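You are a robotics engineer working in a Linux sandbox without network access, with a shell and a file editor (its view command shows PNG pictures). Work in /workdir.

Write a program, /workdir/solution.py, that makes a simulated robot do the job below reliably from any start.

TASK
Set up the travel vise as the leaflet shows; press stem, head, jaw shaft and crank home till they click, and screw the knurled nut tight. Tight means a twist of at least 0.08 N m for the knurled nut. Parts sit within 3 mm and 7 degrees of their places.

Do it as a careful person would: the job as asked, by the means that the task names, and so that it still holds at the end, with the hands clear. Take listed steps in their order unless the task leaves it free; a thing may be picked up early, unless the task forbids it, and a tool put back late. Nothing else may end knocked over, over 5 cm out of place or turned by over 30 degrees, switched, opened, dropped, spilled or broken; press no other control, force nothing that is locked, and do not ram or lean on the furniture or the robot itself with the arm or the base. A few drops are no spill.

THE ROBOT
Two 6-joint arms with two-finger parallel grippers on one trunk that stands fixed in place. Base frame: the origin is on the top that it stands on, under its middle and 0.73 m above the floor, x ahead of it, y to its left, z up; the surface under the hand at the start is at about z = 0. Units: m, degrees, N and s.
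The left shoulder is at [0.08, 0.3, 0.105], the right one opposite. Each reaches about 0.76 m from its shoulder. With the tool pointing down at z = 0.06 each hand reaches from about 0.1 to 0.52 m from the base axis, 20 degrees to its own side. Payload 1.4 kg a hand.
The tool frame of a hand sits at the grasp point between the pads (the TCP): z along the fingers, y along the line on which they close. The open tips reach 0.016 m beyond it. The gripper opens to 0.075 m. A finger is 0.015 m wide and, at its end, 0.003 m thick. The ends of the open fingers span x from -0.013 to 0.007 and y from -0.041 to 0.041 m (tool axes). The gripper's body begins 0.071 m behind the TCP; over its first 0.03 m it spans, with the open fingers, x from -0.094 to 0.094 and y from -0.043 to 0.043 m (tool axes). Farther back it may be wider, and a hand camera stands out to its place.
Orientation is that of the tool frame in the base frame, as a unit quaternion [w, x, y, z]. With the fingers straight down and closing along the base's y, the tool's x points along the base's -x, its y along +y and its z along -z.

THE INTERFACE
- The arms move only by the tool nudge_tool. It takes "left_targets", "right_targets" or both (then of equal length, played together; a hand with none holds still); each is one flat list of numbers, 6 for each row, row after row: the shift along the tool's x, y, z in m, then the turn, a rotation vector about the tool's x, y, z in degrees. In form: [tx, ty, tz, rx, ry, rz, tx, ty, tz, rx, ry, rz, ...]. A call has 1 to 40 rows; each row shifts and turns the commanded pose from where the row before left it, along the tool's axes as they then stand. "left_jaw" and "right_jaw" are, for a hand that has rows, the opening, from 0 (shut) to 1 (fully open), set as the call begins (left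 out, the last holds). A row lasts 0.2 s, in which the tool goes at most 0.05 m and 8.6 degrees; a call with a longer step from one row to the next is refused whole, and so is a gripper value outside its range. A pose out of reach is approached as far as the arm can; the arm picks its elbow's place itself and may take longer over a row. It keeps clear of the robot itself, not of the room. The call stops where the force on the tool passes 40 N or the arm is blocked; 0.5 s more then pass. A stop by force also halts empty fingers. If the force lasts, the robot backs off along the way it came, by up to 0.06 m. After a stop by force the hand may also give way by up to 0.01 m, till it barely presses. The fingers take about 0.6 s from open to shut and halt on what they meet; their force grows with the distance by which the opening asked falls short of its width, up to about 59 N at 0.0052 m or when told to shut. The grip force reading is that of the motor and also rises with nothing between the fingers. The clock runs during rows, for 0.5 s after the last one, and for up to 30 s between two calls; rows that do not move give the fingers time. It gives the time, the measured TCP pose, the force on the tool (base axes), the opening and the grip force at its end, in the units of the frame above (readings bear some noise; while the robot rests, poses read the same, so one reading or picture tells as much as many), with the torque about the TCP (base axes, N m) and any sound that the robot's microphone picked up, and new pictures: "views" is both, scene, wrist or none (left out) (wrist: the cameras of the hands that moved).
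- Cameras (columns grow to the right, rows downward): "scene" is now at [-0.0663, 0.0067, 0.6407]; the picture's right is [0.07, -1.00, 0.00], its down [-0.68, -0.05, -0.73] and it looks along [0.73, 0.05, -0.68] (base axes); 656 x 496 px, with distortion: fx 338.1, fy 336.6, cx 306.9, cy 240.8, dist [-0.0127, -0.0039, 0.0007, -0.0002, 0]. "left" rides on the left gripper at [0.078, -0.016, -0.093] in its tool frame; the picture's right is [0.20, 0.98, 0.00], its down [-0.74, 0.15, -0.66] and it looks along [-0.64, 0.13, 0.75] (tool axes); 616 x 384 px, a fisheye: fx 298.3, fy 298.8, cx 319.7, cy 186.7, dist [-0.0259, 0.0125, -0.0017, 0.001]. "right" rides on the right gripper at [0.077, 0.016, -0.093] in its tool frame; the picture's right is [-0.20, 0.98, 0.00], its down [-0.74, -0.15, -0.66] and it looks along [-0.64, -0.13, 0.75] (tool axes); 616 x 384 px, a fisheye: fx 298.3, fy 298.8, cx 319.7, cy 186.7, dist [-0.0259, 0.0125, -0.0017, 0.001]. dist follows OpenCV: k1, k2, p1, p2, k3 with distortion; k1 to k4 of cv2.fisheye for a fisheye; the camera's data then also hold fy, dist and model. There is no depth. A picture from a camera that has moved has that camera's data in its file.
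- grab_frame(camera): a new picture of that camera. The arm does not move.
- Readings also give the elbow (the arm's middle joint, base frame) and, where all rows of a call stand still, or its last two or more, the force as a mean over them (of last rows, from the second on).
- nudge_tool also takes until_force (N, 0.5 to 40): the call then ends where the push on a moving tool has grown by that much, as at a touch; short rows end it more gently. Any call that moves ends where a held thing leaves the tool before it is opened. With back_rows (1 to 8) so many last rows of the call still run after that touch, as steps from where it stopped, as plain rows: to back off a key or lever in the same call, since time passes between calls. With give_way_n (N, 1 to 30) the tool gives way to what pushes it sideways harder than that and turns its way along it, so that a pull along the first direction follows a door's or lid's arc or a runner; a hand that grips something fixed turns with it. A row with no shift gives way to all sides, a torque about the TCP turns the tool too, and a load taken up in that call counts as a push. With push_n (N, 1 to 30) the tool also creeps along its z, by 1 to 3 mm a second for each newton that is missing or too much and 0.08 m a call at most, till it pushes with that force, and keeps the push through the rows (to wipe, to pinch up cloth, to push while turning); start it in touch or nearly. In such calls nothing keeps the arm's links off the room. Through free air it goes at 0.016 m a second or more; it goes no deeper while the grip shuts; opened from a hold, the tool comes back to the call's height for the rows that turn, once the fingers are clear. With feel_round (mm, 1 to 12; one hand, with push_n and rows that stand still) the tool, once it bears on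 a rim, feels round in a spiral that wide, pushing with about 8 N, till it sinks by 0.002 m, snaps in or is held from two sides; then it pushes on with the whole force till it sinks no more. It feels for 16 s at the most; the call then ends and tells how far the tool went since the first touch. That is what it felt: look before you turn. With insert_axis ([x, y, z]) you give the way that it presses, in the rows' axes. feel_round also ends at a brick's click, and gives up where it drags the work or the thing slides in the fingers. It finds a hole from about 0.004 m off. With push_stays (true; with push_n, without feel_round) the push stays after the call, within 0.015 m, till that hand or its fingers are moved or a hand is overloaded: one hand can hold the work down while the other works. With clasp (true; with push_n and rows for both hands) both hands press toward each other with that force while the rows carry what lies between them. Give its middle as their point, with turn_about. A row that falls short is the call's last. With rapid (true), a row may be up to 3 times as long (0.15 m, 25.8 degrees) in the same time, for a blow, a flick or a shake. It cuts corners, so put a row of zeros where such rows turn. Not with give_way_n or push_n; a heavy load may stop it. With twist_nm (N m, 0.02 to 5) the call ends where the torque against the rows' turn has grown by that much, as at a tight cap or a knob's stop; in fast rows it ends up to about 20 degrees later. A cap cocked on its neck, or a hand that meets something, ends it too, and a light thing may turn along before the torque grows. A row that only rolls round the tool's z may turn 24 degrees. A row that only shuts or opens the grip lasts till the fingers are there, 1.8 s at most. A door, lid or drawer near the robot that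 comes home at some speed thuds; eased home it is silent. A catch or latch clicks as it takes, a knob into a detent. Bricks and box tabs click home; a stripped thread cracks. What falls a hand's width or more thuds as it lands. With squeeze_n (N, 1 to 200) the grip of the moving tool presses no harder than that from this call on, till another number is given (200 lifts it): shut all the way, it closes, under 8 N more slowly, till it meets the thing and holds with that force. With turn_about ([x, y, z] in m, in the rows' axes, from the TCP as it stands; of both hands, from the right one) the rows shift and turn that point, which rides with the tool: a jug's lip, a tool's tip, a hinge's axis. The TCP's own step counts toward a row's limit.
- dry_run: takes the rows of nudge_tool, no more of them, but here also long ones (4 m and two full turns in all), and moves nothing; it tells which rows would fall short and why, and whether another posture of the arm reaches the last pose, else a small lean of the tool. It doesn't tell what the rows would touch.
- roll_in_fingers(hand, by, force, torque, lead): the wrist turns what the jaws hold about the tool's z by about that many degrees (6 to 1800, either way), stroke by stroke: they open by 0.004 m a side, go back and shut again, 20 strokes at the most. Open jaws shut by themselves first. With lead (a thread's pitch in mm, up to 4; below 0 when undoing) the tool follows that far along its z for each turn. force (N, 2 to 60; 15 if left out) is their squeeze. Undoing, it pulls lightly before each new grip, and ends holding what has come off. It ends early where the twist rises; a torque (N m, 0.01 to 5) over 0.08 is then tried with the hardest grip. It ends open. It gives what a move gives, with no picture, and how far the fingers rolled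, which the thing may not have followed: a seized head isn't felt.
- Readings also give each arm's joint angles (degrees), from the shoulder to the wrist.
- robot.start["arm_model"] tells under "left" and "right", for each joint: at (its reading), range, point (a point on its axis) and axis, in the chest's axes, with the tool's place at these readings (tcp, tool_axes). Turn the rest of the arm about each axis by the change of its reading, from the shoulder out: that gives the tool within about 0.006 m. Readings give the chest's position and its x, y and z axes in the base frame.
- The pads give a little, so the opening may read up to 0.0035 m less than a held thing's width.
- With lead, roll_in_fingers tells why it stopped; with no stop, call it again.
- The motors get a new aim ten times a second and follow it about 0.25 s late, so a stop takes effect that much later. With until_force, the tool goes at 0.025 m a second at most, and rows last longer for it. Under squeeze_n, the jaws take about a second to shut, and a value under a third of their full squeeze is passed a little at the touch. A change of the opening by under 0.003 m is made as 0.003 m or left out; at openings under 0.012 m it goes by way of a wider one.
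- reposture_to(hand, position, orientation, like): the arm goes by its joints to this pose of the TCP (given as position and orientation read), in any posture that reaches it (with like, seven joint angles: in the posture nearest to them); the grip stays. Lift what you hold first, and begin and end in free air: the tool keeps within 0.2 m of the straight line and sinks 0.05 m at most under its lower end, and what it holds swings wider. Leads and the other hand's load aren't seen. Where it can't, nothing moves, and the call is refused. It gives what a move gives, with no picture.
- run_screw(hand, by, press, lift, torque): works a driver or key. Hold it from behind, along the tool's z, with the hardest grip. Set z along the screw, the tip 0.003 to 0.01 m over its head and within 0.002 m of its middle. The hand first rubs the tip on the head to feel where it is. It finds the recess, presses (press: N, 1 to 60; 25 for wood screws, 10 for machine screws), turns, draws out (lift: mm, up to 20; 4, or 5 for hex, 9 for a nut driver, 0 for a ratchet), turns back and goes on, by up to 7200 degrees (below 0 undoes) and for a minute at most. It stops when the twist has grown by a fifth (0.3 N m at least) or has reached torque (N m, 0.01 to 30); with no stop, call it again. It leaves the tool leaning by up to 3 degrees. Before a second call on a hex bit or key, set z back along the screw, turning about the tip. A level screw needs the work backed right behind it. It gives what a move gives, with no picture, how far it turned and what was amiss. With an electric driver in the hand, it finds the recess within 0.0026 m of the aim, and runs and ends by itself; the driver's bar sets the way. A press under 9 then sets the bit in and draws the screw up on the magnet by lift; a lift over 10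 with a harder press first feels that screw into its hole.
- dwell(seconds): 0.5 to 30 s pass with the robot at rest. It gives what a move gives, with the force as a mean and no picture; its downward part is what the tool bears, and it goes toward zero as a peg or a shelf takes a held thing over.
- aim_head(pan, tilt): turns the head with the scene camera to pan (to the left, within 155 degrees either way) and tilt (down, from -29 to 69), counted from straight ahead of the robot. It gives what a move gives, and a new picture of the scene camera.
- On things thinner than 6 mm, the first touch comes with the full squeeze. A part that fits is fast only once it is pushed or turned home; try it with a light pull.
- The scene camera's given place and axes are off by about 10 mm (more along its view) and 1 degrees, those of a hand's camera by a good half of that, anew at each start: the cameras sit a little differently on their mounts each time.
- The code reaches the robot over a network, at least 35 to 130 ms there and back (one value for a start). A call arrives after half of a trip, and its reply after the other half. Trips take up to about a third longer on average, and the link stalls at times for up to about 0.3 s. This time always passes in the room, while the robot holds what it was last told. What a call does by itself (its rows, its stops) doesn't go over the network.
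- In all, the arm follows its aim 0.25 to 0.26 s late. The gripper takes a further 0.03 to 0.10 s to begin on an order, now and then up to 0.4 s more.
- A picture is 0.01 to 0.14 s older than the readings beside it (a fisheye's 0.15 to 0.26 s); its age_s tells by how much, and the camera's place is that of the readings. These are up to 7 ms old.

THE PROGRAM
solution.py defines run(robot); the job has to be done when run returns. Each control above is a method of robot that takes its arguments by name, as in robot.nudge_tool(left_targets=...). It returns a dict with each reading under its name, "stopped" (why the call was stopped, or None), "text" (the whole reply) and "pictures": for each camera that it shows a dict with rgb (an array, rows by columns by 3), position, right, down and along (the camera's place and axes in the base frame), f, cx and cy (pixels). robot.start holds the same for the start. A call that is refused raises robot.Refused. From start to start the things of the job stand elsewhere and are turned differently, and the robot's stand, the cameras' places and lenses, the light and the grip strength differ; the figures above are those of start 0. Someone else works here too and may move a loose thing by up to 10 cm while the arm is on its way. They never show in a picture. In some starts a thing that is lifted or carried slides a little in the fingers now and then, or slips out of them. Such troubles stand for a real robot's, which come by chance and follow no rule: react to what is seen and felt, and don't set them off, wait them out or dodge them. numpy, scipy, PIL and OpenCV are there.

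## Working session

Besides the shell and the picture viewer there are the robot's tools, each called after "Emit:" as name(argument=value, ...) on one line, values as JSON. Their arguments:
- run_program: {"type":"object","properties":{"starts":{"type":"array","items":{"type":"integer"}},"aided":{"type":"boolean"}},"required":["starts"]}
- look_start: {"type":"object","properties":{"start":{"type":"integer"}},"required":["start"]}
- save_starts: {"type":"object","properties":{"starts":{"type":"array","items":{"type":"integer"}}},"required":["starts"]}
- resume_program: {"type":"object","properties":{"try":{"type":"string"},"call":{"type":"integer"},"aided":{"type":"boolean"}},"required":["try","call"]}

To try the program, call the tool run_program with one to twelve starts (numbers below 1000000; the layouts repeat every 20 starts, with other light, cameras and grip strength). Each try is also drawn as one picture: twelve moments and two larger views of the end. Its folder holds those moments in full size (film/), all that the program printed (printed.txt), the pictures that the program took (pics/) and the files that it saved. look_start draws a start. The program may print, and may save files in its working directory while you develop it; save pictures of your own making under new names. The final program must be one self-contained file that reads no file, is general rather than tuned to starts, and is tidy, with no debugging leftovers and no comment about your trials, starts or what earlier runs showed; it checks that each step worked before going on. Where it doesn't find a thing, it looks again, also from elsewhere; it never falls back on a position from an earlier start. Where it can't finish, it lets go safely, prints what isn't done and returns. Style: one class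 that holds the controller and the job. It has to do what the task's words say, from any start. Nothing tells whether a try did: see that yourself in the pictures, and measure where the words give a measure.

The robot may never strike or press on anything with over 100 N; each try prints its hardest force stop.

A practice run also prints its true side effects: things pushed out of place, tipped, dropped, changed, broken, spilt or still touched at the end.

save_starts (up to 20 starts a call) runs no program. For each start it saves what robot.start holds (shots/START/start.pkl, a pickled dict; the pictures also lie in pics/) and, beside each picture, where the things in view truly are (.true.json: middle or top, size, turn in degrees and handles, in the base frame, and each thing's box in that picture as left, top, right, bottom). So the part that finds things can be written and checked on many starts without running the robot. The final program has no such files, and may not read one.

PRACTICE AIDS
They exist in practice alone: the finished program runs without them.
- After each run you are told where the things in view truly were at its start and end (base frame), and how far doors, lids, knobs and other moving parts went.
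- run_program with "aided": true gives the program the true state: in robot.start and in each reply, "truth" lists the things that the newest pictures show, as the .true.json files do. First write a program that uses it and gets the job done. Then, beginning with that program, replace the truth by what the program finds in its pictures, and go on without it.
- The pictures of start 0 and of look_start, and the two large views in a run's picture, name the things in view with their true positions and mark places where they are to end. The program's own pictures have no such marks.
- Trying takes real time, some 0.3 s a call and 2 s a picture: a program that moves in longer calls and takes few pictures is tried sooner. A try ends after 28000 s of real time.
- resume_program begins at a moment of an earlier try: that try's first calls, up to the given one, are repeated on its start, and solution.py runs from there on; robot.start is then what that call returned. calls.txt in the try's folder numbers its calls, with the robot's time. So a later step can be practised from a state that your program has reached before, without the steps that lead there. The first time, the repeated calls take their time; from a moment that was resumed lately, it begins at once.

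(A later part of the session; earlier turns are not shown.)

```bash
cd /workdir; cat src/h_plan.py src/j_job.py src/z_run.py
```

```text
    def upright(self, hand, tool):
        """A pose, leaned outward about the TCP as far as the wrist needs it to be."""
        arm = self.arms[hand]
        normal = unit(np.cross(Z, tool[:3, 3] - arm.base))
        for degrees in range(0, 60, 2):
            leaned = pose(turn(normal, -degrees)[:3, :3] @ tool[:3, :3], tool[:3, 3])
            if (angles_for(arm.base, leaned) - arm.offset)[3] < arm.limits[1][3] - 3 * DEG:
                return leaned
        return tool

    def aim_camera(self, hand, points, name=None, distance=0.18, slope=0.8, across=0 * X):
        """Brings a hand's camera to where it sees points, looking down by the sine of a slope and across a direction.
        False if there is no such place."""
        arm, mount, middle = self.arms[hand], self.things[EYES[hand]].local, points.mean(0)
        swing = np.arctan2(*(middle - arm.base)[1::-1])
        angles = np.radians(list(itertools.product(range(60, 200, 10), range(-60, 61, 15), range(-90, 91, 30))))
        tools = np.tile(np.eye(4), (len(angles), 1, 1))
        tools[:, :3, :3] = (rotations(Z, swing) @ rotations(Y, angles[:, 0]) @ rotations(X, angles[:, 1])
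                            @ rotations(Z, angles[:, 2]))
        sight = unit(np.array([-0.38, -0.09 * np.sign(mount[1, 3]), 0.92]))
        tools[:, :3, 3] = middle - tools[:, :3, :3] @ (mount[:3, 3] + distance * sight)
        q, sights = angles_for(arm.base, tools), tools[:, :3, :3] @ sight
        costs = self.strain(hand, tools) + 0.2 * np.abs(q - arm.q).sum(1) + 3 * ramp(np.abs(q[:, 0]), 1.4, 2.2)
        costs += 4 * np.abs(sights[:, 2] + slope) + 3 * (unit(sights[:, :2]) @ unit(across[:2])) ** 4
        obstacles, options = self.obstacles(hand) + self.clutter, [(np.inf, None)] * 3
        for k in np.argsort(costs)[:200]:
            if costs[k] < options[2][0] and self.clearance(hand, q[k:k + 1], WIDEST, obstacles) > 0.02:
                eye = tools[k] @ mount
                seen = carry(inverse(eye), points)
                lost = hidden(seen, self.screens(hand, name, eye)) | ~in_picture(arm.lens, seen)
                options = sorted(options + [(costs[k] + 6 * lost.mean(), k)], key=lambda option: option[0])
        for cost, k in options[:3]:
            path = cost < np.inf and self.way_to(hand, q[k], WIDEST)
            if path:
                self.follow(hand, path, WIDEST)
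                return True
        return False

    def seats(self, name):
        """The poses in which a part may sit in the vise."""
        if name == 'pedestal':
            return [self.site]
        fit = FITS[name]
        parent = self.world(fit.parent) if fit.parent in self.done else self.seats(fit.parent)[0]
        return [parent @ seat for seat in fit.seats]

    def room_on_table(self, name, places, keep_site_free=True):
        """How far a part at each of these poses is from all else on the table."""
        shape = LOAD_BALLS[name]
        spheres = np.concatenate([shape[:, :3] @ places[:, :3, :3].transpose(0, 2, 1) + places[:, None, :3, 3],
                                  np.broadcast_to(shape[:, 3:], (len(places), len(shape), 1))], -1)
        solids = [(self.shape(other).solids, self.world(other)) for other in self.bodies()
                  if other != name and self.things[other].parent not in HANDS]
        solids += [item[:2] for item in self.clutter] + [(MAST, np.eye(4))] + keep_site_free * [(WORK_ROOM, self.site)]
        solids += [(LINKS[hand][0], shift(arm.base)) for hand, arm in self.arms.items()]
        return np.min([distance_to(*item, spheres, 0.04) for item in solids], axis=0)

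    def stages(self, name):
        """Free poses on the table at which a part can be set down, with a cost for being near other things."""
        look, middle = LOOKS[name], MODELS[name].middle
        stances = [stance for stance in look.stances if not stance.stand]
        stances += look.knocked if name in self.fumbled or not stances else []
        places = np.array([shift([x, y, 0]) @ turn(Z, yaw) @ shift(-carry(stance.pose, middle) * [1, 1, 0]) @ stance.pose
                           for x in np.arange(0.17, 0.43, 0.05) for y in np.arange(-0.25, 0.21, 0.05)
                           for stance in stances for yaw in range(0, look.period if stance.pose[2, 2] > 0.9 else 360, 30)])
        room = self.room_on_table(name, places)
        chosen = np.argsort(self.random.uniform(0, 0.004, len(room)) - room)[:max(300, 150 * len(stances))]
        chosen = chosen[room[chosen] > 0.012]
        return places[chosen], ramp(room[chosen], 0.04, 0.01)

    def passable(self, name, hand, grips, k, tool, back, more=()):
        """The opening with which the hand can take or leave a part in a grip at a tool pose, or None. It carries it
        as far as back, and keeps clear of some more obstacles."""
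        base = self.arms[hand].base
        obstacles = self.obstacles(hand, (name, other_hand(hand))) + self.clutter + list(more)
        q = angles_for(base, np.array([shift(t * back) @ tool for t in (0, 0.3, 0.6, 1)]))
        if self.clearance(hand, q, grips.widths[k], obstacles).min() < -1 * MM:
            return None
        q = angles_for(base, np.array([self.upright(hand, tool @ shift(-t * HOVER * Z)) for t in (0, 0.3, 0.6, 1)]))
        obstacles.append((MODELS[name].solids, tool @ inverse(grips.poses[k]), 0))
        for extra, needed in ((0.024, 3 * MM), (0.016, 1 * MM), (0.012, -1 * MM)):
            rooms = self.clearance(hand, q, min(grips.widths[k] + extra, WIDEST), obstacles, floor=needed + 1 * MM)
            if rooms.min() > needed and rooms[-1] > 4 * MM:
                return min(grips.widths[k] + extra, WIDEST)
        return None

    def handling(self, name, places, back=LIFT * Z, lean=0):
        """What it costs each hand to hold a part in each grip at these places, and to move back from there by a vector.
        With a lean, the part is turned by that about the line of the pads and stands on an edge."""
        grips = GRIPS[name]
        local = grips.poses @ shift(PAD) @ turn(Y, lean) @ shift(-PAD)
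        ups, drops = np.einsum('pi,kij->pkj', places[:, 2], local), np.zeros((len(places), len(local)))
        if lean:
            rows, stance = np.unique(np.round(places[:, 2], 6), axis=0, return_inverse=True)
            heights = np.einsum('pi,kij->pkj', rows, local @ np.linalg.inv(grips.poses))
            drops = ((heights[..., :3] @ HULLS[name].T).min(-1) + heights[..., 3])[stance.ravel()]
        tips = ups[..., 3] - drops + 0.016 * ups[..., 2] - np.abs(ups[..., 1]) * (grips.widths / 2 + 0.008)
        body = ups[..., 3] - drops - 0.061 * ups[..., 2] - 0.08 * np.abs(ups[..., 0])
        p, k = np.nonzero((tips - 5 * MM * np.abs(ups[..., 0]) + 2 * MM * ups[..., 0] > 1.5 * MM) & (body > 0.01))
        step = Record(back=back, costs=np.full((len(places), len(HANDS), len(local)), np.inf, np.float32), openings={},
                      tool=lambda p, k: places[p] @ local[k] - drops[p, k][..., None, None] * np.outer(np.r_[Z, 0], np.r_[0 * Z, 1]))
        for h, hand in enumerate(HANDS):
            step.costs[p, h, k] = self.strain(hand, step.tool(p, k)) + 0.5 * self.strain(hand, shift(back) @ step.tool(p, k))
        return step

    def plan(self, name, aside=False):
        """The first of the cheapest moves that bring a part to its seat: the hand, the grip, the opening, and either
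        the seat's number or the place on the table where it is to be gripped anew. None if there is no such move."""
        grips, fit, seats = GRIPS[name], FITS.get(name), np.array(self.seats(name))
        first = self.handling(name, self.world(name)[None])
        last = self.handling(name, seats, seats[0, :3, :3] @ -fit.way * (fit.travel + 0.012) if fit else LIFT * Z)
        first.costs += grips.costs + self.penalties[name]
        last.costs += self.fitting_costs(name, seats) + self.penalties[name]
        entered = self.entered(name)
        if entered:
            last.costs[np.argsort([gap(seat, self.world(name))[1] for seat in seats])[1:]] = np.inf
        takes, leaves = None, []

        def least(costs):
            return tuple(np.unravel_index(np.argmin(costs), costs.shape))

        def holds(step, index):
            place, hand, k = index
            if index not in step.openings:
                step.openings[index] = self.passable(name, HANDS[hand], grips, k, step.tool(place, k), step.back)
            if step.openings[index] is None:
                step.costs[index] = np.inf
            return step.openings[index]

        for _ in range(1200):
            held, lying = [np.minimum(last.costs.min(0), 20 if aside else np.inf)], [None]
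            if takes is None and not entered and (aside or (first.costs + held[0]).min() > REGRIP + 1.5):
                stages, crowding = self.stages(name)
                takes = self.handling(name, stages)
                takes.costs += grips.costs
                for lean in range(-LEANS.get(name, 0), LEANS.get(name, 0) + 1, 10):
                    leaves.append(self.handling(name, stages, lean=lean))
                    leaves[-1].costs += crowding[:, None, None] + REGRIP + abs(lean) / 8
            if takes:
                leaving = np.minimum.reduce([leave.costs for leave in leaves])
                for _ in range(3):
                    lying.append((takes.costs + held[-1]).min((1, 2)))
                    held.append((leaving + lying[-1][:, None, None]).min(0))
            totals = first.costs + held
            totals[0] += np.inf if aside else 0
            regrips, hand, k = least(totals)
            if totals.min() == np.inf:
                break
            steps = [(first, (0, hand, k))]
            for left in range(regrips, 0, -1):
                index = (np.argmin(leaving[:, hand, k] + lying[left]), hand, k)
                hand, k = least(takes.costs[index[0]] + held[left - 1])
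                steps += [(min(leaves, key=lambda leave: leave.costs[index]), index), (takes, (index[0], hand, k))]
            steps.append((last, (np.argmin(last.costs[:, hand, k]), hand, k)))
            if all([holds(*step) for step in steps[:2 if aside else None]]):
                step, (place, hand, k) = steps[1]
                return Record(name=name, hand=HANDS[hand], grip=k, opening=holds(*steps[0]),
                              seat=place if step is last else None,
                              place=step.tool(place, k) @ inverse(grips.poses[k]), cost=totals.min())
        return None

    def plan_haul(self, name):
        """A pinch that lifts a part out of a corner in which no proper grip fits: the hand, the grip, the opening."""
        grips = loose_grips(name, self.world(name))
        tools = self.world(name) @ grips.poses
        costs = np.array([self.strain(hand, tools) + self.strain(hand, shift(LIFT * Z) @ tools) for hand in HANDS])
        costs += grips.costs + self.random.uniform(0, 1, costs.shape)
        for h, k in zip(*np.unravel_index(np.argsort(costs, axis=None)[:np.isfinite(costs).sum()], costs.shape)):
            opening = self.passable(name, HANDS[h], grips, k, tools[k], LIFT * Z)
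            if opening:
                return HANDS[h], grips.poses[k], opening
        spheres = np.r_[carry(self.world(name), MODELS[name].middle), MODELS[name].radius][None]
        self.clutter = [item for item in self.clutter if distance_to(*item[:2], spheres) > 0.03]
        raise RuntimeError(f'the {name} lies where no hand can get at it')

    def fitting_costs(self, name, seats):
        """What speaks against each grip for putting a part in its seat: a finger that is in the way, a hand that leaves
        no room for the bracing one, or a wrist that can't turn the nut to and fro."""
        poses = GRIPS[name].poses
        costs = np.zeros((len(seats), 2, len(poses)))
        if name in FITS:
            costs[..., np.abs(poses[:, :3, 1] @ FITS[name].way) > 0.9] = np.inf
        if name in BRACING:
            lean, least = np.arcsin(np.clip(poses[:, :3, 2] @ FITS[name].way, -1, 1)) / DEG, BRACING[name].lean
            costs += np.where(lean < least, np.inf, ramp(lean, least + 15, least))
            costs += 3 * np.abs((seats[:, None] @ poses)[:, None, :, 2, 1])
            costs[:, HANDS.index(BRACING[name].hand)] = np.inf
        if name in STEEPEST:
            costs += np.where(poses[:, 2, 2] > -np.cos(STEEPEST[name] * DEG), np.inf, 0)
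        if name == 'nut':
            for angle in (-STROKE / 2, STROKE / 2):
                costs += self.handling(name, seats @ turn(Z, angle), FITS[name].travel * Z).costs
        return costs


    # ------------------------------------------------------------ the job

    def lose(self, name):
        """Notes that a part has to be looked for anew, and that it may lie in any way."""
        if self.things[name].parent in HANDS:
            self.arms[self.things[name].parent].burden = 0
        self.forget(name)
        self.fumbled.add(name)

    def recover(self):
        """Frees the hands after a step has failed, and makes the grip that it failed in less welcome."""
        move, self.move = self.move, None
        if move:
            poses = GRIPS[move.name].poses
            alike = np.einsum('kij,ij->k', poses[:, :3, :3], poses[move.grip, :3, :3]) > 2.9
            self.penalties[move.name][HANDS.index(move.hand)] += alike
        for hand in HANDS:
            name = self.held(hand)
            if name and self.arms[hand].opening < 1 * MM:
                self.lose(name)
                self.withdraw(hand)
            elif name and self.entered(name, 3.5 * MM):
                self.fumbled.add(name)
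                if not self.leave(name, self.depth(name, FITS[name].seats[0])):
                    self.lose(name)
            elif name:
                back = -0.015 * self.way(name) if self.entered(name, -0.01) else 0 * X
                self.glide(hand, shift(back) @ self.world(hand), 0.004, gain=0)
                self.dismiss()
                self.set_down(name)
        self.dismiss()

    def set_pedestal(self):
        """Clears a site that both hands can work at, and puts the pedestal there."""
        for name in LOOKS:
            if name not in self.things:
                self.find(name)
        for name in FITS:
            spheres = np.c_[carry(self.world(name), LOAD_BALLS[name][:, :3]), LOAD_BALLS[name][:, 3]]
            if self.things[name].parent is None and distance_to(WORK_ROOM, self.site, spheres) < 0:
                self.fetch(name, aside=True)
        self.put('pedestal', self.fetch('pedestal').place)
        self.find('pedestal')
        if np.greater(gap(self.world('pedestal'), self.site), (0.02, 10)).any():
            raise RuntimeError('the pedestal does not stand where it was put')

    def mount(self, name):
        """Puts a part into the vise, and makes sure that it sits there."""
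        fit = FITS[name]
        self.find('pedestal')
        if name in self.clicked:
            return
        self.insert(name, fit.seats[self.fetch(name).seat])
        if not self.leave(name, 0) and name not in self.clicked:
            self.lose(name)
            self.find(name)
        if name not in self.clicked and not self.entered(name, fit.travel - 3 * MM):
            self.fumbled.add(name)
            raise RuntimeError(f'the {name} does not sit in its place')

    def attempt(self, action, *arguments, tries=6):
        """Tries a step until it works."""
        for _ in range(tries):
            try:
                self.recover()
                action(*arguments)
                self.move = None
                return True
            except (RuntimeError, self.robot.Refused) as trouble:
                print(f'trouble: {trouble}')
        return False

    def clear_hands(self):
        for hand in HANDS:
            if self.held(hand):
                self.let_go(hand)
                self.lose(self.held(hand))
            self.park(hand)

    def build(self):
        """Does the job, step by step."""
        self.attempt(self.overview)
        for name in ('pedestal', *FITS):
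            if not (self.attempt(self.mount, name) if name in FITS else self.attempt(self.set_pedestal)):
                break
            self.done.append(name)
            print(f'the {name} is in place')
        self.attempt(self.clear_hands, tries=3)
        undone = [name for name in ('pedestal', *FITS) if name not in self.done]
        print(f'not done: {", ".join(undone)}' if undone else 'the vise is set up')


def run(robot):
    ViseBuilder(robot).build()
```

```bash
cd /workdir; cat src/i_act.py
```

```text
    # ------------------------------------------------------------ finding

    def nearest_hands(self, point):
        """The free hands, the nearest first."""
        return sorted((hand for hand in HANDS if not self.held(hand) and hand != self.helper),
                      key=lambda hand: np.linalg.norm(self.arms[hand].base - point))

    def visit(self, points, name=None, distance=0.18):
        """Brings a free hand's camera to where it sees points. Gives the hand, or None."""
        hands = self.nearest_hands(points.mean(0))
        for attempt, hand in enumerate(hands[:1] + hands):
            if attempt and other_hand(hand) in hands:
                self.park(other_hand(hand))
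            if self.aim_camera(hand, points, name, distance):
                return hand
        return None

    def confirm(self, name, knocked=False):
        """Looks closely at the place where a part is thought to be, and follows it if it lies farther off."""
        shape, first = MODELS[name], carry(self.world(name), LOOKS[name].anchor)
        for _ in range(3):
            point = carry(self.world(name), LOOKS[name].anchor)
            hand = self.visit(carry(self.world(name), shape.spots[::6]), name, 0.16 + shape.radius)
            view = hand and self.look(hand)
            if not (hand and any(self.spot(view, hand, name, point, reach, knocked) for reach in (0.06, 0.17))):
                break
            if np.linalg.norm(carry(self.world(name), LOOKS[name].anchor) - point) < 0.04:
                self.things[name].rough = False
                return True
        self.misleading.append((name, first))
        self.forget(name)
        return False

    def outlooks(self, name):
        """Pictures in which to look for a lost part: from above, then from the hands all over the table."""
        for hand in self.nearest_hands(0 * X):
            self.park(hand)
        for _ in range(2):
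            yield 'scene', self.picture('scene')
        for x, y in itertools.product((0.2, 0.36, 0.52), (0, -0.18, 0.18, -0.36, 0.34)):
            hand = self.visit(np.array([[x, y, 0]]), distance=0.28)
            if hand:
                yield hand, self.look(hand)

    def find_in_vise(self, name):
        """Looks whether a part has stayed in its seat, or somewhere on its way there."""
        fit, shape = FITS[name], MODELS[name]
        seats = [fit.seats[0] @ shift(-depth * fit.way) for depth in np.arange(0.003, fit.travel, 0.01)]
        hand = self.visit(np.vstack([carry(self.world(fit.parent) @ seat, shape.spots[::25]) for seat in seats]), None, 0.2)
        if not hand:
            return False
        view, loose = self.look(hand), spread(3, 1 + 4 * np.abs(fit.way))
        place = inverse(self.world(EYES[hand])) @ self.world(fit.parent)
        best = max((match(view, shape, place @ seat, 2 * loose, self.screens(hand)) for seat in seats), key=quality)
        if quality(best) < SURE + 0.05 or best.seen.share < 0.3:
            return False
        self.attach(name, fit.parent, inverse(place) @ best.place, loose)
        self.absorb(name, EYES[hand], best)
        return True

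    def find(self, name):
        """Makes sure of where a part is."""
        knocked, parent = name in self.fumbled, FITS[name].parent if name in FITS else None
        if name in self.things and self.things[name].rough and self.things[name].parent in self.done:
            self.forget(name)
        if name in self.things and (not self.things[name].rough or self.confirm(name, knocked)):
            return
        if knocked and parent in self.done and self.find_in_vise(name):
            return
        for camera, view in self.outlooks(name):
            if self.spot(view, camera, name, knocked=knocked) and self.confirm(name, knocked):
                return
        self.misleading = []
        self.fumbled.add(name)
        raise RuntimeError(f'the {name} was not found')

    # ------------------------------------------------------------ taking and leaving

    def withdraw(self, hand):
        """Draws a hand back along its fingers."""
        self.glide(hand, self.upright(hand, self.world(hand) @ shift(-HOVER * Z)), 0.008, gain=0)

    def missing(self, view, name):
        """Whether a part should show in a picture and doesn't, nor anything that is joined to it. If so, it has to be
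        looked for anew."""
        whole = self.done if name in self.done else [name]
        verdicts = [view.seen.get(part) for part in whole]
        if False in verdicts and True not in verdicts:
            self.things[whole[0]].rough = True
        return self.things[whole[0]].rough

    def reach_for(self, hand, name, grip, opening):
        """Brings the open fingers round a part. False if it is not where it was."""
        planned = self.world(name)
        self.travel(hand, self.upright(hand, planned @ grip @ shift(-HOVER * Z)), opening)
        for back in (HOVER, HOVER / 2):
            self.settle(hand, self.upright(hand, self.world(name) @ grip @ shift(-back * Z)), 2 * MM, 3)
            if self.missing(self.look(hand, name), name):
                return False
            if np.greater(gap(planned @ grip, self.world(name) @ grip), (0.012, 10 if name != 'nut' else 180)).any():
                return False
        self.glide(hand, self.world(name) @ grip @ shift(-4 * MM * Z), 0.005)
        self.settle(hand, self.world(name) @ grip)
        return True

    def shut(self, hand, width, force=200):
        """Grips something of a width; if the fingers find something else, they open again and withdraw."""
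        opening = self.arms[hand].opening
        self.set_jaw(hand, 0, squeeze_n=force)
        if -4.5 * MM < self.arms[hand].opening - width < 2 * MM:
            return True
        self.set_jaw(hand, opening)
        self.withdraw(hand)
        return False

    def pick(self, name, move):
        """Grips a part and lifts it. False if it was not where it was thought to be."""
        hand, grip, width = move.hand, GRIPS[name].poses[move.grip], GRIPS[name].widths[move.grip]
        if not self.reach_for(hand, name, grip, move.opening):
            return False
        miss = (inverse(self.world(name) @ grip) @ self.world(hand))[:3, 3] * [1, 0, 1]
        if not self.shut(hand, width):
            self.things[name].rough = True
            return False
        pads, droop = adjoint(grip @ shift(PAD)), 6 if name == 'pedestal' else 1.5
        self.attach(name, hand, inverse(grip @ shift(miss)), pads @ spread(droop, [0.8, 0.4, 0.8]) @ pads.T)
        self.arms[hand].burden = WEIGHTS.get(name, 0.3)
        if not self.entered(name):
            self.glide(hand, shift(LIFT * Z) @ self.world(hand), 0.006)
        self.check_hold(hand, name)
        return True

    def check_hold(self, hand, name):
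        """Looks how a part sits in the fingers; if it does not show as it should, it may have slid or swung far."""
        pads = adjoint(inverse(self.things[name].local) @ shift(PAD))
        for loose in (spread(0, 0), spread([4, 12, 4], [5, 0.5, 5]), spread([4, 30, 4], [6, 0.5, 6])):
            if self.arms[hand].opening < 1 * MM:
                raise RuntimeError(f'the {name} slipped out of the fingers')
            self.loosen(name, pads @ loose @ pads.T)
            if self.look(hand, name).seen[name] is not False:
                return
        raise RuntimeError(f'the {name} does not sit in the fingers as it should')

    def let_go(self, hand, extra=0.016):
        width = self.arms[hand].opening
        self.set_jaw(hand, width + 0.006)
        self.set_jaw(hand, width + extra)

    def put(self, name, place, checked=True):
        """Sets a held part down on the table."""
        hand = self.things[name].parent

        def tool(height):
            return shift(height * Z) @ place @ inverse(self.things[name].local)
        self.travel(hand, tool(LIFT))
        self.settle(hand, tool(0.012), 1.5 * MM)
        if checked:
            self.check_hold(hand, name)
        self.settle(hand, tool(0.006), 1.5 * MM)
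        for height in np.arange(4, -9, -1.5) * MM:
            self.glide(hand, tool(height), gain=0)
            if self.world(hand)[2, 3] - tool(height)[2, 3] > 3.5 * MM:
                break
        self.arms[hand].burden = 0
        self.glide(hand, shift(-2 * MM * Z) @ self.world(hand), gain=0)
        reached = self.world(name)
        self.let_go(hand)
        self.lay(name, reached, 3, 2)
        self.withdraw(hand)
        self.things[name].rough = name in self.fumbled or not self.look(hand, name).seen[name]

    def set_down(self, name, overturn=False):
        """Puts a held part on a free place of the table, however it sits in the fingers. To overturn it, it is let go
        where it leans toward another of its sides."""
        self.fumbled.add(name)
        hand, (places, costs) = self.things[name].parent, self.stages(name)
        alike = places[:, 2, :3] @ self.world(name)[2, :3]
        costs = costs + (np.where(alike > 0.9, np.inf, 0) if overturn else -2 * alike)
        if overturn:
            leans = self.random.uniform(-35, 35, (10 * len(places), 3)) * [1, 1, 0]
            places, costs = np.tile(places, (10, 1, 1)), np.tile(costs, 10) + np.linalg.norm(leans, axis=1) / 10
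            places[:, :3, :3] = Rotation.from_rotvec(leans * DEG).as_matrix() @ places[:, :3, :3]
            places[:, 2, 3] = 0.008 - (places[:, 2, :3] @ HULLS[name].T).min(1)
        tools = places @ inverse(self.things[name].local)
        costs += self.strain(hand, tools) + self.strain(hand, shift(LIFT * Z) @ tools)
        obstacles = self.obstacles(hand, (other_hand(hand),)) + self.clutter
        for k in np.argsort(costs)[:np.isfinite(costs).sum()]:
            q = angles_for(self.arms[hand].base, tools[k:k + 1])
            if self.clearance(hand, q, self.arms[hand].opening + 0.016, obstacles, floor=0.008) > 0.003:
                return self.put(name, places[k], checked=False)
        if not overturn:
            raise RuntimeError(f'no place for the {name} was found')
        self.set_down(name)

    def haul(self, name):
        """Lifts a part out of a corner and sets it down in the open, or on another side if it lay there already."""
        overturn = name in self.fumbled and self.room_on_table(name, self.world(name)[None], False) > 0.012
        hand, grip, opening = self.plan_haul(name)
        if self.reach_for(hand, name, grip, opening):
            self.set_jaw(hand, 0, squeeze_n=25)
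            middle = carry(inverse(grip), HANDLES.get(name, MODELS[name].middle))
            self.attach(name, hand, shift(-middle * Y) @ inverse(grip), spread(10, 3))
            if self.arms[hand].opening < 1 * MM:
                raise RuntimeError(f'the {name} escaped the fingers')
            self.glide(hand, shift(LIFT * Z) @ self.world(hand), 0.006)
            self.set_down(name, overturn)

    def fetch(self, name, aside=False):
        """Takes a part with a grip in which it can go to its seat, or only puts it aside. Gives the move."""
        for k in range(8):
            self.find(name)
            move = self.move = self.plan(name, aside)
            if move is None and (k > 4 or self.entered(name)):
                break
            if move is None:
                self.haul(name)
            elif self.pick(name, move):
                if move.seat is not None:
                    return move
                self.put(name, move.place)
                if aside:
                    return move
        raise RuntimeError(f'the {name} could not be taken')

    # ------------------------------------------------------------ fitting

    def offset(self, name, seat):
        """Where the mouth of a part is, from its place when the part sits in its seat."""
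        fit = FITS[name]
        return carry(inverse(self.world(fit.parent) @ seat) @ self.world(name), fit.mouth) - fit.mouth

    def depth(self, name, seat):
        """How far a part still has to go."""
        return -self.offset(name, seat) @ FITS[name].way

    def entered(self, name, lead=2 * MM):
        """Whether a part is in its place in the vise, at least by a lead."""
        fit = FITS.get(name)
        return bool(fit and fit.parent in self.done and -0.01 < self.depth(name, fit.seats[0]) < fit.travel - lead
                    and np.linalg.norm(np.cross(self.offset(name, fit.seats[0]), fit.way)) < 6 * MM)

    def holding(self, name, seat, depth, aside=0 * X, wiggle=0):
        """The tool's pose that holds a part at this depth before its seat; wiggles tip and turn it about its mouth."""
        fit = FITS[name]
        tip = turn(turn(fit.way, 145 * wiggle)[:3, :3] @ Y, 2 * (wiggle > 0)) @ turn(fit.way, (0, 2, -2)[wiggle % 3])
        return (self.world(fit.parent) @ seat @ shift(fit.mouth + aside - depth * fit.way) @ tip @ shift(-fit.mouth)
                @ inverse(self.things[name].local))

    def pushing(self, hand, tool, force):
        """The command that holds a pose and pushes with a force at the pads."""
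        return self.command_for(hand, tool) + self.give(hand, self.angles(hand), force, PAD)

    def push(self, hand, tool, force, rows=2):
        """Holds a pose and pushes; a hand that steadies the vise pushes back."""
        aims = {hand: self.pushing(hand, tool, force)}
        if self.steady_aim is not None:
            aims[self.helper] = self.steady_aim + self.give(self.helper, self.angles(self.helper), -force, PAD)
        rows = max(rows, *(int(np.abs(aim - self.arms[h].aim).max() / (3 * DEG)) + 1 for h, aim in aims.items()))
        self.drive({h: np.linspace(self.arms[h].aim, aim, rows + 1)[1:] for h, aim in aims.items()})

    def way(self, name):
        return self.world(FITS[name].parent)[:3, :3] @ FITS[name].way

    def feed(self, name, seat, until, step, most):
        """Moves a held part on toward its seat. Where it catches, the push grows to a force and it is wiggled."""
        hand, force, stalls, depth = self.things[name].parent, 0, 0, self.depth(name, seat)
        while depth > until and stalls < (2 if depth < HOME else most + 2):
            self.push(hand, self.holding(name, seat, depth - step, wiggle=max(stalls - 2, 0)), force * self.way(name))
            if depth - self.depth(name, seat) > 0.8 * MM:
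                depth, stalls, force = self.depth(name, seat), 0, max(force - 0.5, 0)
            else:
                stalls, force = stalls + 1, min(force + 1, most)
        return depth

    def seek(self, name, seat, until):
        """Rubs a held part round the mouth of its place in a growing spiral, till it drops in."""
        hand, fit, depth = self.things[name].parent, FITS[name], self.depth(name, seat)
        middle, radius, offset = 0 * X, 1.5 * MM, self.offset(name, seat)
        for angles in np.arange(0, 10 * 360, 30).reshape(-1, 4):
            lead, roll = min(depth, self.depth(name, seat)) - 2 * MM, 3 * np.sin(angles[0] * 0.4 * DEG)
            tools = [self.holding(name, seat @ turn(fit.way, roll), lead, middle + radius * aside)
                     for aside in around(fit.way, Y, angles)]
            self.drive({hand: [self.pushing(hand, tool, self.way(name)) for tool in tools]})
            before, offset = offset, self.offset(name, seat)
            aside = offset - (offset @ fit.way) * fit.way
            if self.depth(name, seat) < max(until, depth - 2.5 * MM) or np.linalg.norm(aside) > 6 * MM:
                return
            middle = middle - 0.3 * aside
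            radius += (0.25 if np.linalg.norm(offset - before) > 1.5 * MM else 0.7) * MM
            if radius > 0.013:
                return

    def centre(self, name, seat):
        """Takes into the filter that the mouth of a held part is in its place."""
        fit = FITS[name]
        sideways = (np.eye(3) - np.outer(fit.way, fit.way)) / (0.6 * MM)
        rows = sideways @ np.c_[-skew(fit.mouth), np.eye(3)]
        self.loosen(name, spread(0, 1.5))
        self.update(self.relative(name, fit.parent), rows.T @ rows, -rows.T @ sideways @ self.offset(name, seat))

    def watch(self, name, seat, slope, across):
        """Brings the free hand's camera to where it sees a held part and its place."""
        hand, fit = other_hand(self.things[name].parent), FITS[name]
        mouth = carry(self.world(fit.parent) @ seat, fit.mouth - fit.travel * fit.way)
        points = mouth + 0.014 * np.array([Z, -Z, Z / 2, -Z / 2, X / 2, -X / 2, Y / 2, -Y / 2])
        if self.aim_camera(hand, points - 0.012 * self.way(name) * (name in BRACING), None, 0.22, slope, across):
            self.helper = hand

    def brace(self, name, seat):
        """Grips the vise with the free hand, to push back against a part that goes in from the side."""
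        hand, part, fit = BRACING[name].hand, BRACING[name].part, FITS[name]
        grips, step = GRIPS[part], self.handling(part, self.world(part)[None], 0 * X)
        way, tools = self.world(fit.parent)[:3, :3] @ fit.way, self.world(part) @ grips.poses
        costs = step.costs[0, HANDS.index(hand)] + grips.costs + 3 * np.abs(tools[:, 2, 1]) + tools[:, :3, 2] @ way
        costs[np.abs(grips.widths - BRACING[name].width * MM) > MM] = np.inf
        for margin, k in itertools.product((0.018, 0.008), np.argsort(costs)[:min(np.isfinite(costs).sum(), 30)]):
            holder = [(solids, shift(depth * way) @ place, margin) for solids, place in self.arm_solids(other_hand(hand))
                      for depth in (0, self.depth(name, seat))]
            opening = self.passable(part, hand, grips, k, tools[k], 0 * X, holder)
            if opening:
                break
        else:
            raise RuntimeError(f'no hold on the {part} was found')
        self.helper = hand
        if not (self.reach_for(hand, part, grips.poses[k], opening) and self.shut(hand, grips.widths[k])):
            raise RuntimeError(f'the {part} could not be held')
        self.steady_aim = self.arms[hand].aim
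        self.loosen('pedestal', table_spread(self.world('pedestal'), 0 * X, 0.5, 0.7, 0.1))

    def dismiss(self):
        """The helping hand lets go of the vise, if it holds it, and goes away."""
        hand, bracing = self.helper, self.steady_aim is not None
        self.helper = self.steady_aim = None
        if bracing:
            self.let_go(hand)
            self.loosen('pedestal', table_spread(self.world('pedestal'), 0 * X, 1, 1.5, 0.1))
            self.withdraw(hand)
            self.look(hand)
        if hand:
            self.park(hand)

    def align(self, name, seat, distances):
        """Brings a held part in line with its place, a little short of it, till new pictures change nothing."""
        hand, travel = self.things[name].parent, FITS[name].travel
        for distance in distances:
            self.settle(hand, self.holding(name, seat, travel + distance))
            before = self.holding(name, seat, travel)
            self.check_hold(hand, name)
            if self.helper:
                self.look(self.helper)
            if distance == distances[-1] and gap(before, self.holding(name, seat, travel))[0] < 0.6 * MM:
                break

    def engage(self, name, seat):
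        """Starts a held part into its place; after a miss it draws back and looks anew."""
        hand, fit = self.things[name].parent, FITS[name]
        inside = fit.travel - (2 if name == 'nut' else 5) * MM
        for _ in range(3):
            if not self.helper:
                self.watch(name, seat, 0.45, self.world(fit.parent)[:3, 3] - self.world(EYES[hand])[:3, 3])
            self.align(name, seat, (0.012, 0.005, 0.005, 0.005))
            self.settle(hand, self.holding(name, seat, fit.travel + 0.004), 0.6 * MM)
            for distance in (3, 2, 1, 0):
                self.glide(hand, self.holding(name, seat, fit.travel + distance * MM), gain=0.4)
            if self.feed(name, seat, inside, 2.5 * MM, 2) > inside:
                self.seek(name, seat, inside)
                self.feed(name, seat, inside, 2.5 * MM, 4)
            self.check_hold(hand, name)
            if name == 'nut':
                inside = min(inside, self.depth(name, seat) - 2 * MM)
            if self.start_thread(seat) if name == 'nut' else self.entered(name, 3.5 * MM):
                return self.centre(name, seat)
            self.push(hand, self.holding(name, seat, fit.travel + 0.006), 0 * X)
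        raise RuntimeError(f'the {name} did not go in')

    def strength(self, hand, way):
        """The hardest push along a way before the command leads the hand too far or the fingers slide."""
        give = self.give(hand, self.angles(hand), way, PAD)
        return min(STRONGEST, 23.5 * DEG / np.abs(give).max())

    def press(self, name, seat):
        """Pushes a part home with a growing force, until it clicks."""
        hand, way, depth = self.things[name].parent, self.way(name), self.depth(name, seat)
        most = min(self.strength(pusher, way) for pusher in (hand, self.helper) if pusher)
        for k, force in enumerate(np.minimum(np.arange(6, 40, 2), most)):
            depth = max(min(depth, self.depth(name, seat) + force * FLEX), 0)
            self.push(hand, self.holding(name, seat, depth - 2 * MM, wiggle=max(k - 5, 0)), force * way, 3)
            if name in self.clicked:
                break
        self.push(hand, self.holding(name, seat, 0 if name in self.clicked else depth), 0 * X, 5)
        if name not in self.clicked:
            raise RuntimeError(f'the {name} did not click')

    def slide(self, name, seat):
        """Takes a collar down the stem until it bears."""
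        hand, depth = self.things[name].parent, self.feed(name, seat, 0, 5 * MM, 9)
        if depth > HOME:
            raise RuntimeError(f'the {name} jammed')
        self.push(hand, self.holding(name, seat, depth - 2 * MM), 4 * self.way(name))

    def stroke(self, seat):
        """The angles from a seat of the nut, clockwise, between which the hand that holds it can turn."""
        hand, angles = self.things['nut'].parent, np.arange(0, 101, 10)
        ends = []
        for sign in (-1, 1):
            tools = np.array([self.holding('nut', seat @ turn(-Z, sign * a), FITS['nut'].travel) for a in angles])
            rooms = self.clearance(hand, angles_for(self.arms[hand].base, tools), 0.028, self.obstacles(hand, self.done))
            ends.append(sign * angles[np.cumprod((self.strain(hand, tools) < np.inf) & (rooms > 5 * MM))[1:].sum()])
        if ends[1] - ends[0] < 80:
            raise RuntimeError('the wrist cannot turn the nut in this grip')
        return ends

    def swing(self, seat, angle, depth, force=0):
        """Turns the hand about the stud to an angle from a seat of the nut, and pushes. Gives the twist it meets."""
        hand, start = self.things['nut'].parent, -heading(inverse(self.world('head') @ seat) @ self.world('nut'))
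        angles = np.linspace(start, angle, int(abs(angle - start) / 7) + 3)[1:]
        self.drive({hand: [self.pushing(hand, self.holding('nut', seat @ turn(-Z, a), depth), -force * Z) for a in angles]})
        return self.now[hand + '_ft_torque'][2]

    def start_thread(self, seat):
        """Turns the nut back and then on, and tries it with a light pull."""
        self.dismiss()
        for angle, force in zip(self.stroke(seat), (2, 4)):
            self.swing(seat, angle, self.depth('nut', seat) - 1.5 * MM, force)
        self.swing(seat, angle, self.depth('nut', seat), 1)
        depth = self.depth('nut', seat)
        self.swing(seat, angle, depth + 2 * MM, -3)
        if self.depth('nut', seat) < depth + 2.2 * MM and self.entered('nut', 0):
            return True
        for angle in (angle, 0):
            self.swing(seat, angle, FITS['nut'].travel + 0.006)
        return False

    def screw(self, seat):
        """Turns the nut down stroke by stroke, until the fingers slip on it with more twist than makes it tight.
        A first stroke with open fingers tells the wrist's own friction; the last turn takes the head's play back."""
        hand, (first, last), height = self.things['nut'].parent, self.stroke(seat), 2 * MM
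        idle, twists = [], []
        while len(twists) < 200:
            self.push(hand, self.world(hand), 0 * X)
            self.set_jaw(hand, 0.028)
            self.swing(seat, first, height)
            self.settle(hand, self.holding('nut', seat @ turn(-Z, first), height), 0.7 * MM, 4)
            if idle and not self.shut(hand, 0.018, 34 if len(twists) < 140 else 50):
                self.lose('nut')
                raise RuntimeError('the nut did not stay on the stud')
            angles = np.arange(first + 20, last + 1, 20)
            if not idle:
                idle = [self.swing(seat, angle, height) for angle in angles]
                continue
            for angle in angles:
                twists.append(self.swing(seat, angle, height, 1.5 * (len(twists) < 40)) - np.mean(idle))
                recent = np.sort(twists[-5:])
                if len(recent) == 5 and recent[2] > TIGHT and recent[4] > 1.4 * TIGHT:
                    self.swing(seat, angle - 6, height)
                    return
        raise RuntimeError('the nut did not come tight')

    def insert(self, name, seat):
        """Brings a held part to its seat in the vise, or on from where it sits."""
        hand, fit, entered = self.things[name].parent, FITS[name], self.entered(name)
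        if not entered:
            self.travel(hand, self.holding(name, seat, fit.travel + 0.012))
        if name in BRACING:
            for slope, across in () if entered else ((0.9, 0 * X), (0.1, self.way(name))):
                self.watch(name, seat, slope, across)
                self.align(name, seat, (0.012, 0.007))
            self.brace(name, seat)
        if not entered:
            self.engage(name, seat)
        if name not in BRACING:
            self.dismiss()
        if name == 'nut':
            self.screw(seat)
        elif fit.clicks:
            self.feed(name, seat, 0, 5 * MM, 3)
            self.press(name, seat)
        else:
            self.slide(name, seat)

    def leave(self, name, depth):
        """Lets go of a part at a depth before its seat, and looks at it. True if it shows."""
        hand, fit = self.things[name].parent, FITS[name]
        self.push(hand, self.world(hand), 0 * X)
        self.let_go(hand)
        self.arms[hand].burden = 0
        loose = spread(3, 1 + (1 if name in self.clicked else 3) * np.abs(fit.way))
        self.attach(name, fit.parent, fit.seats[0] @ shift(-depth * fit.way), loose)
        self.withdraw(hand)
        self.dismiss()
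        return self.look(hand, name).seen[name]
```

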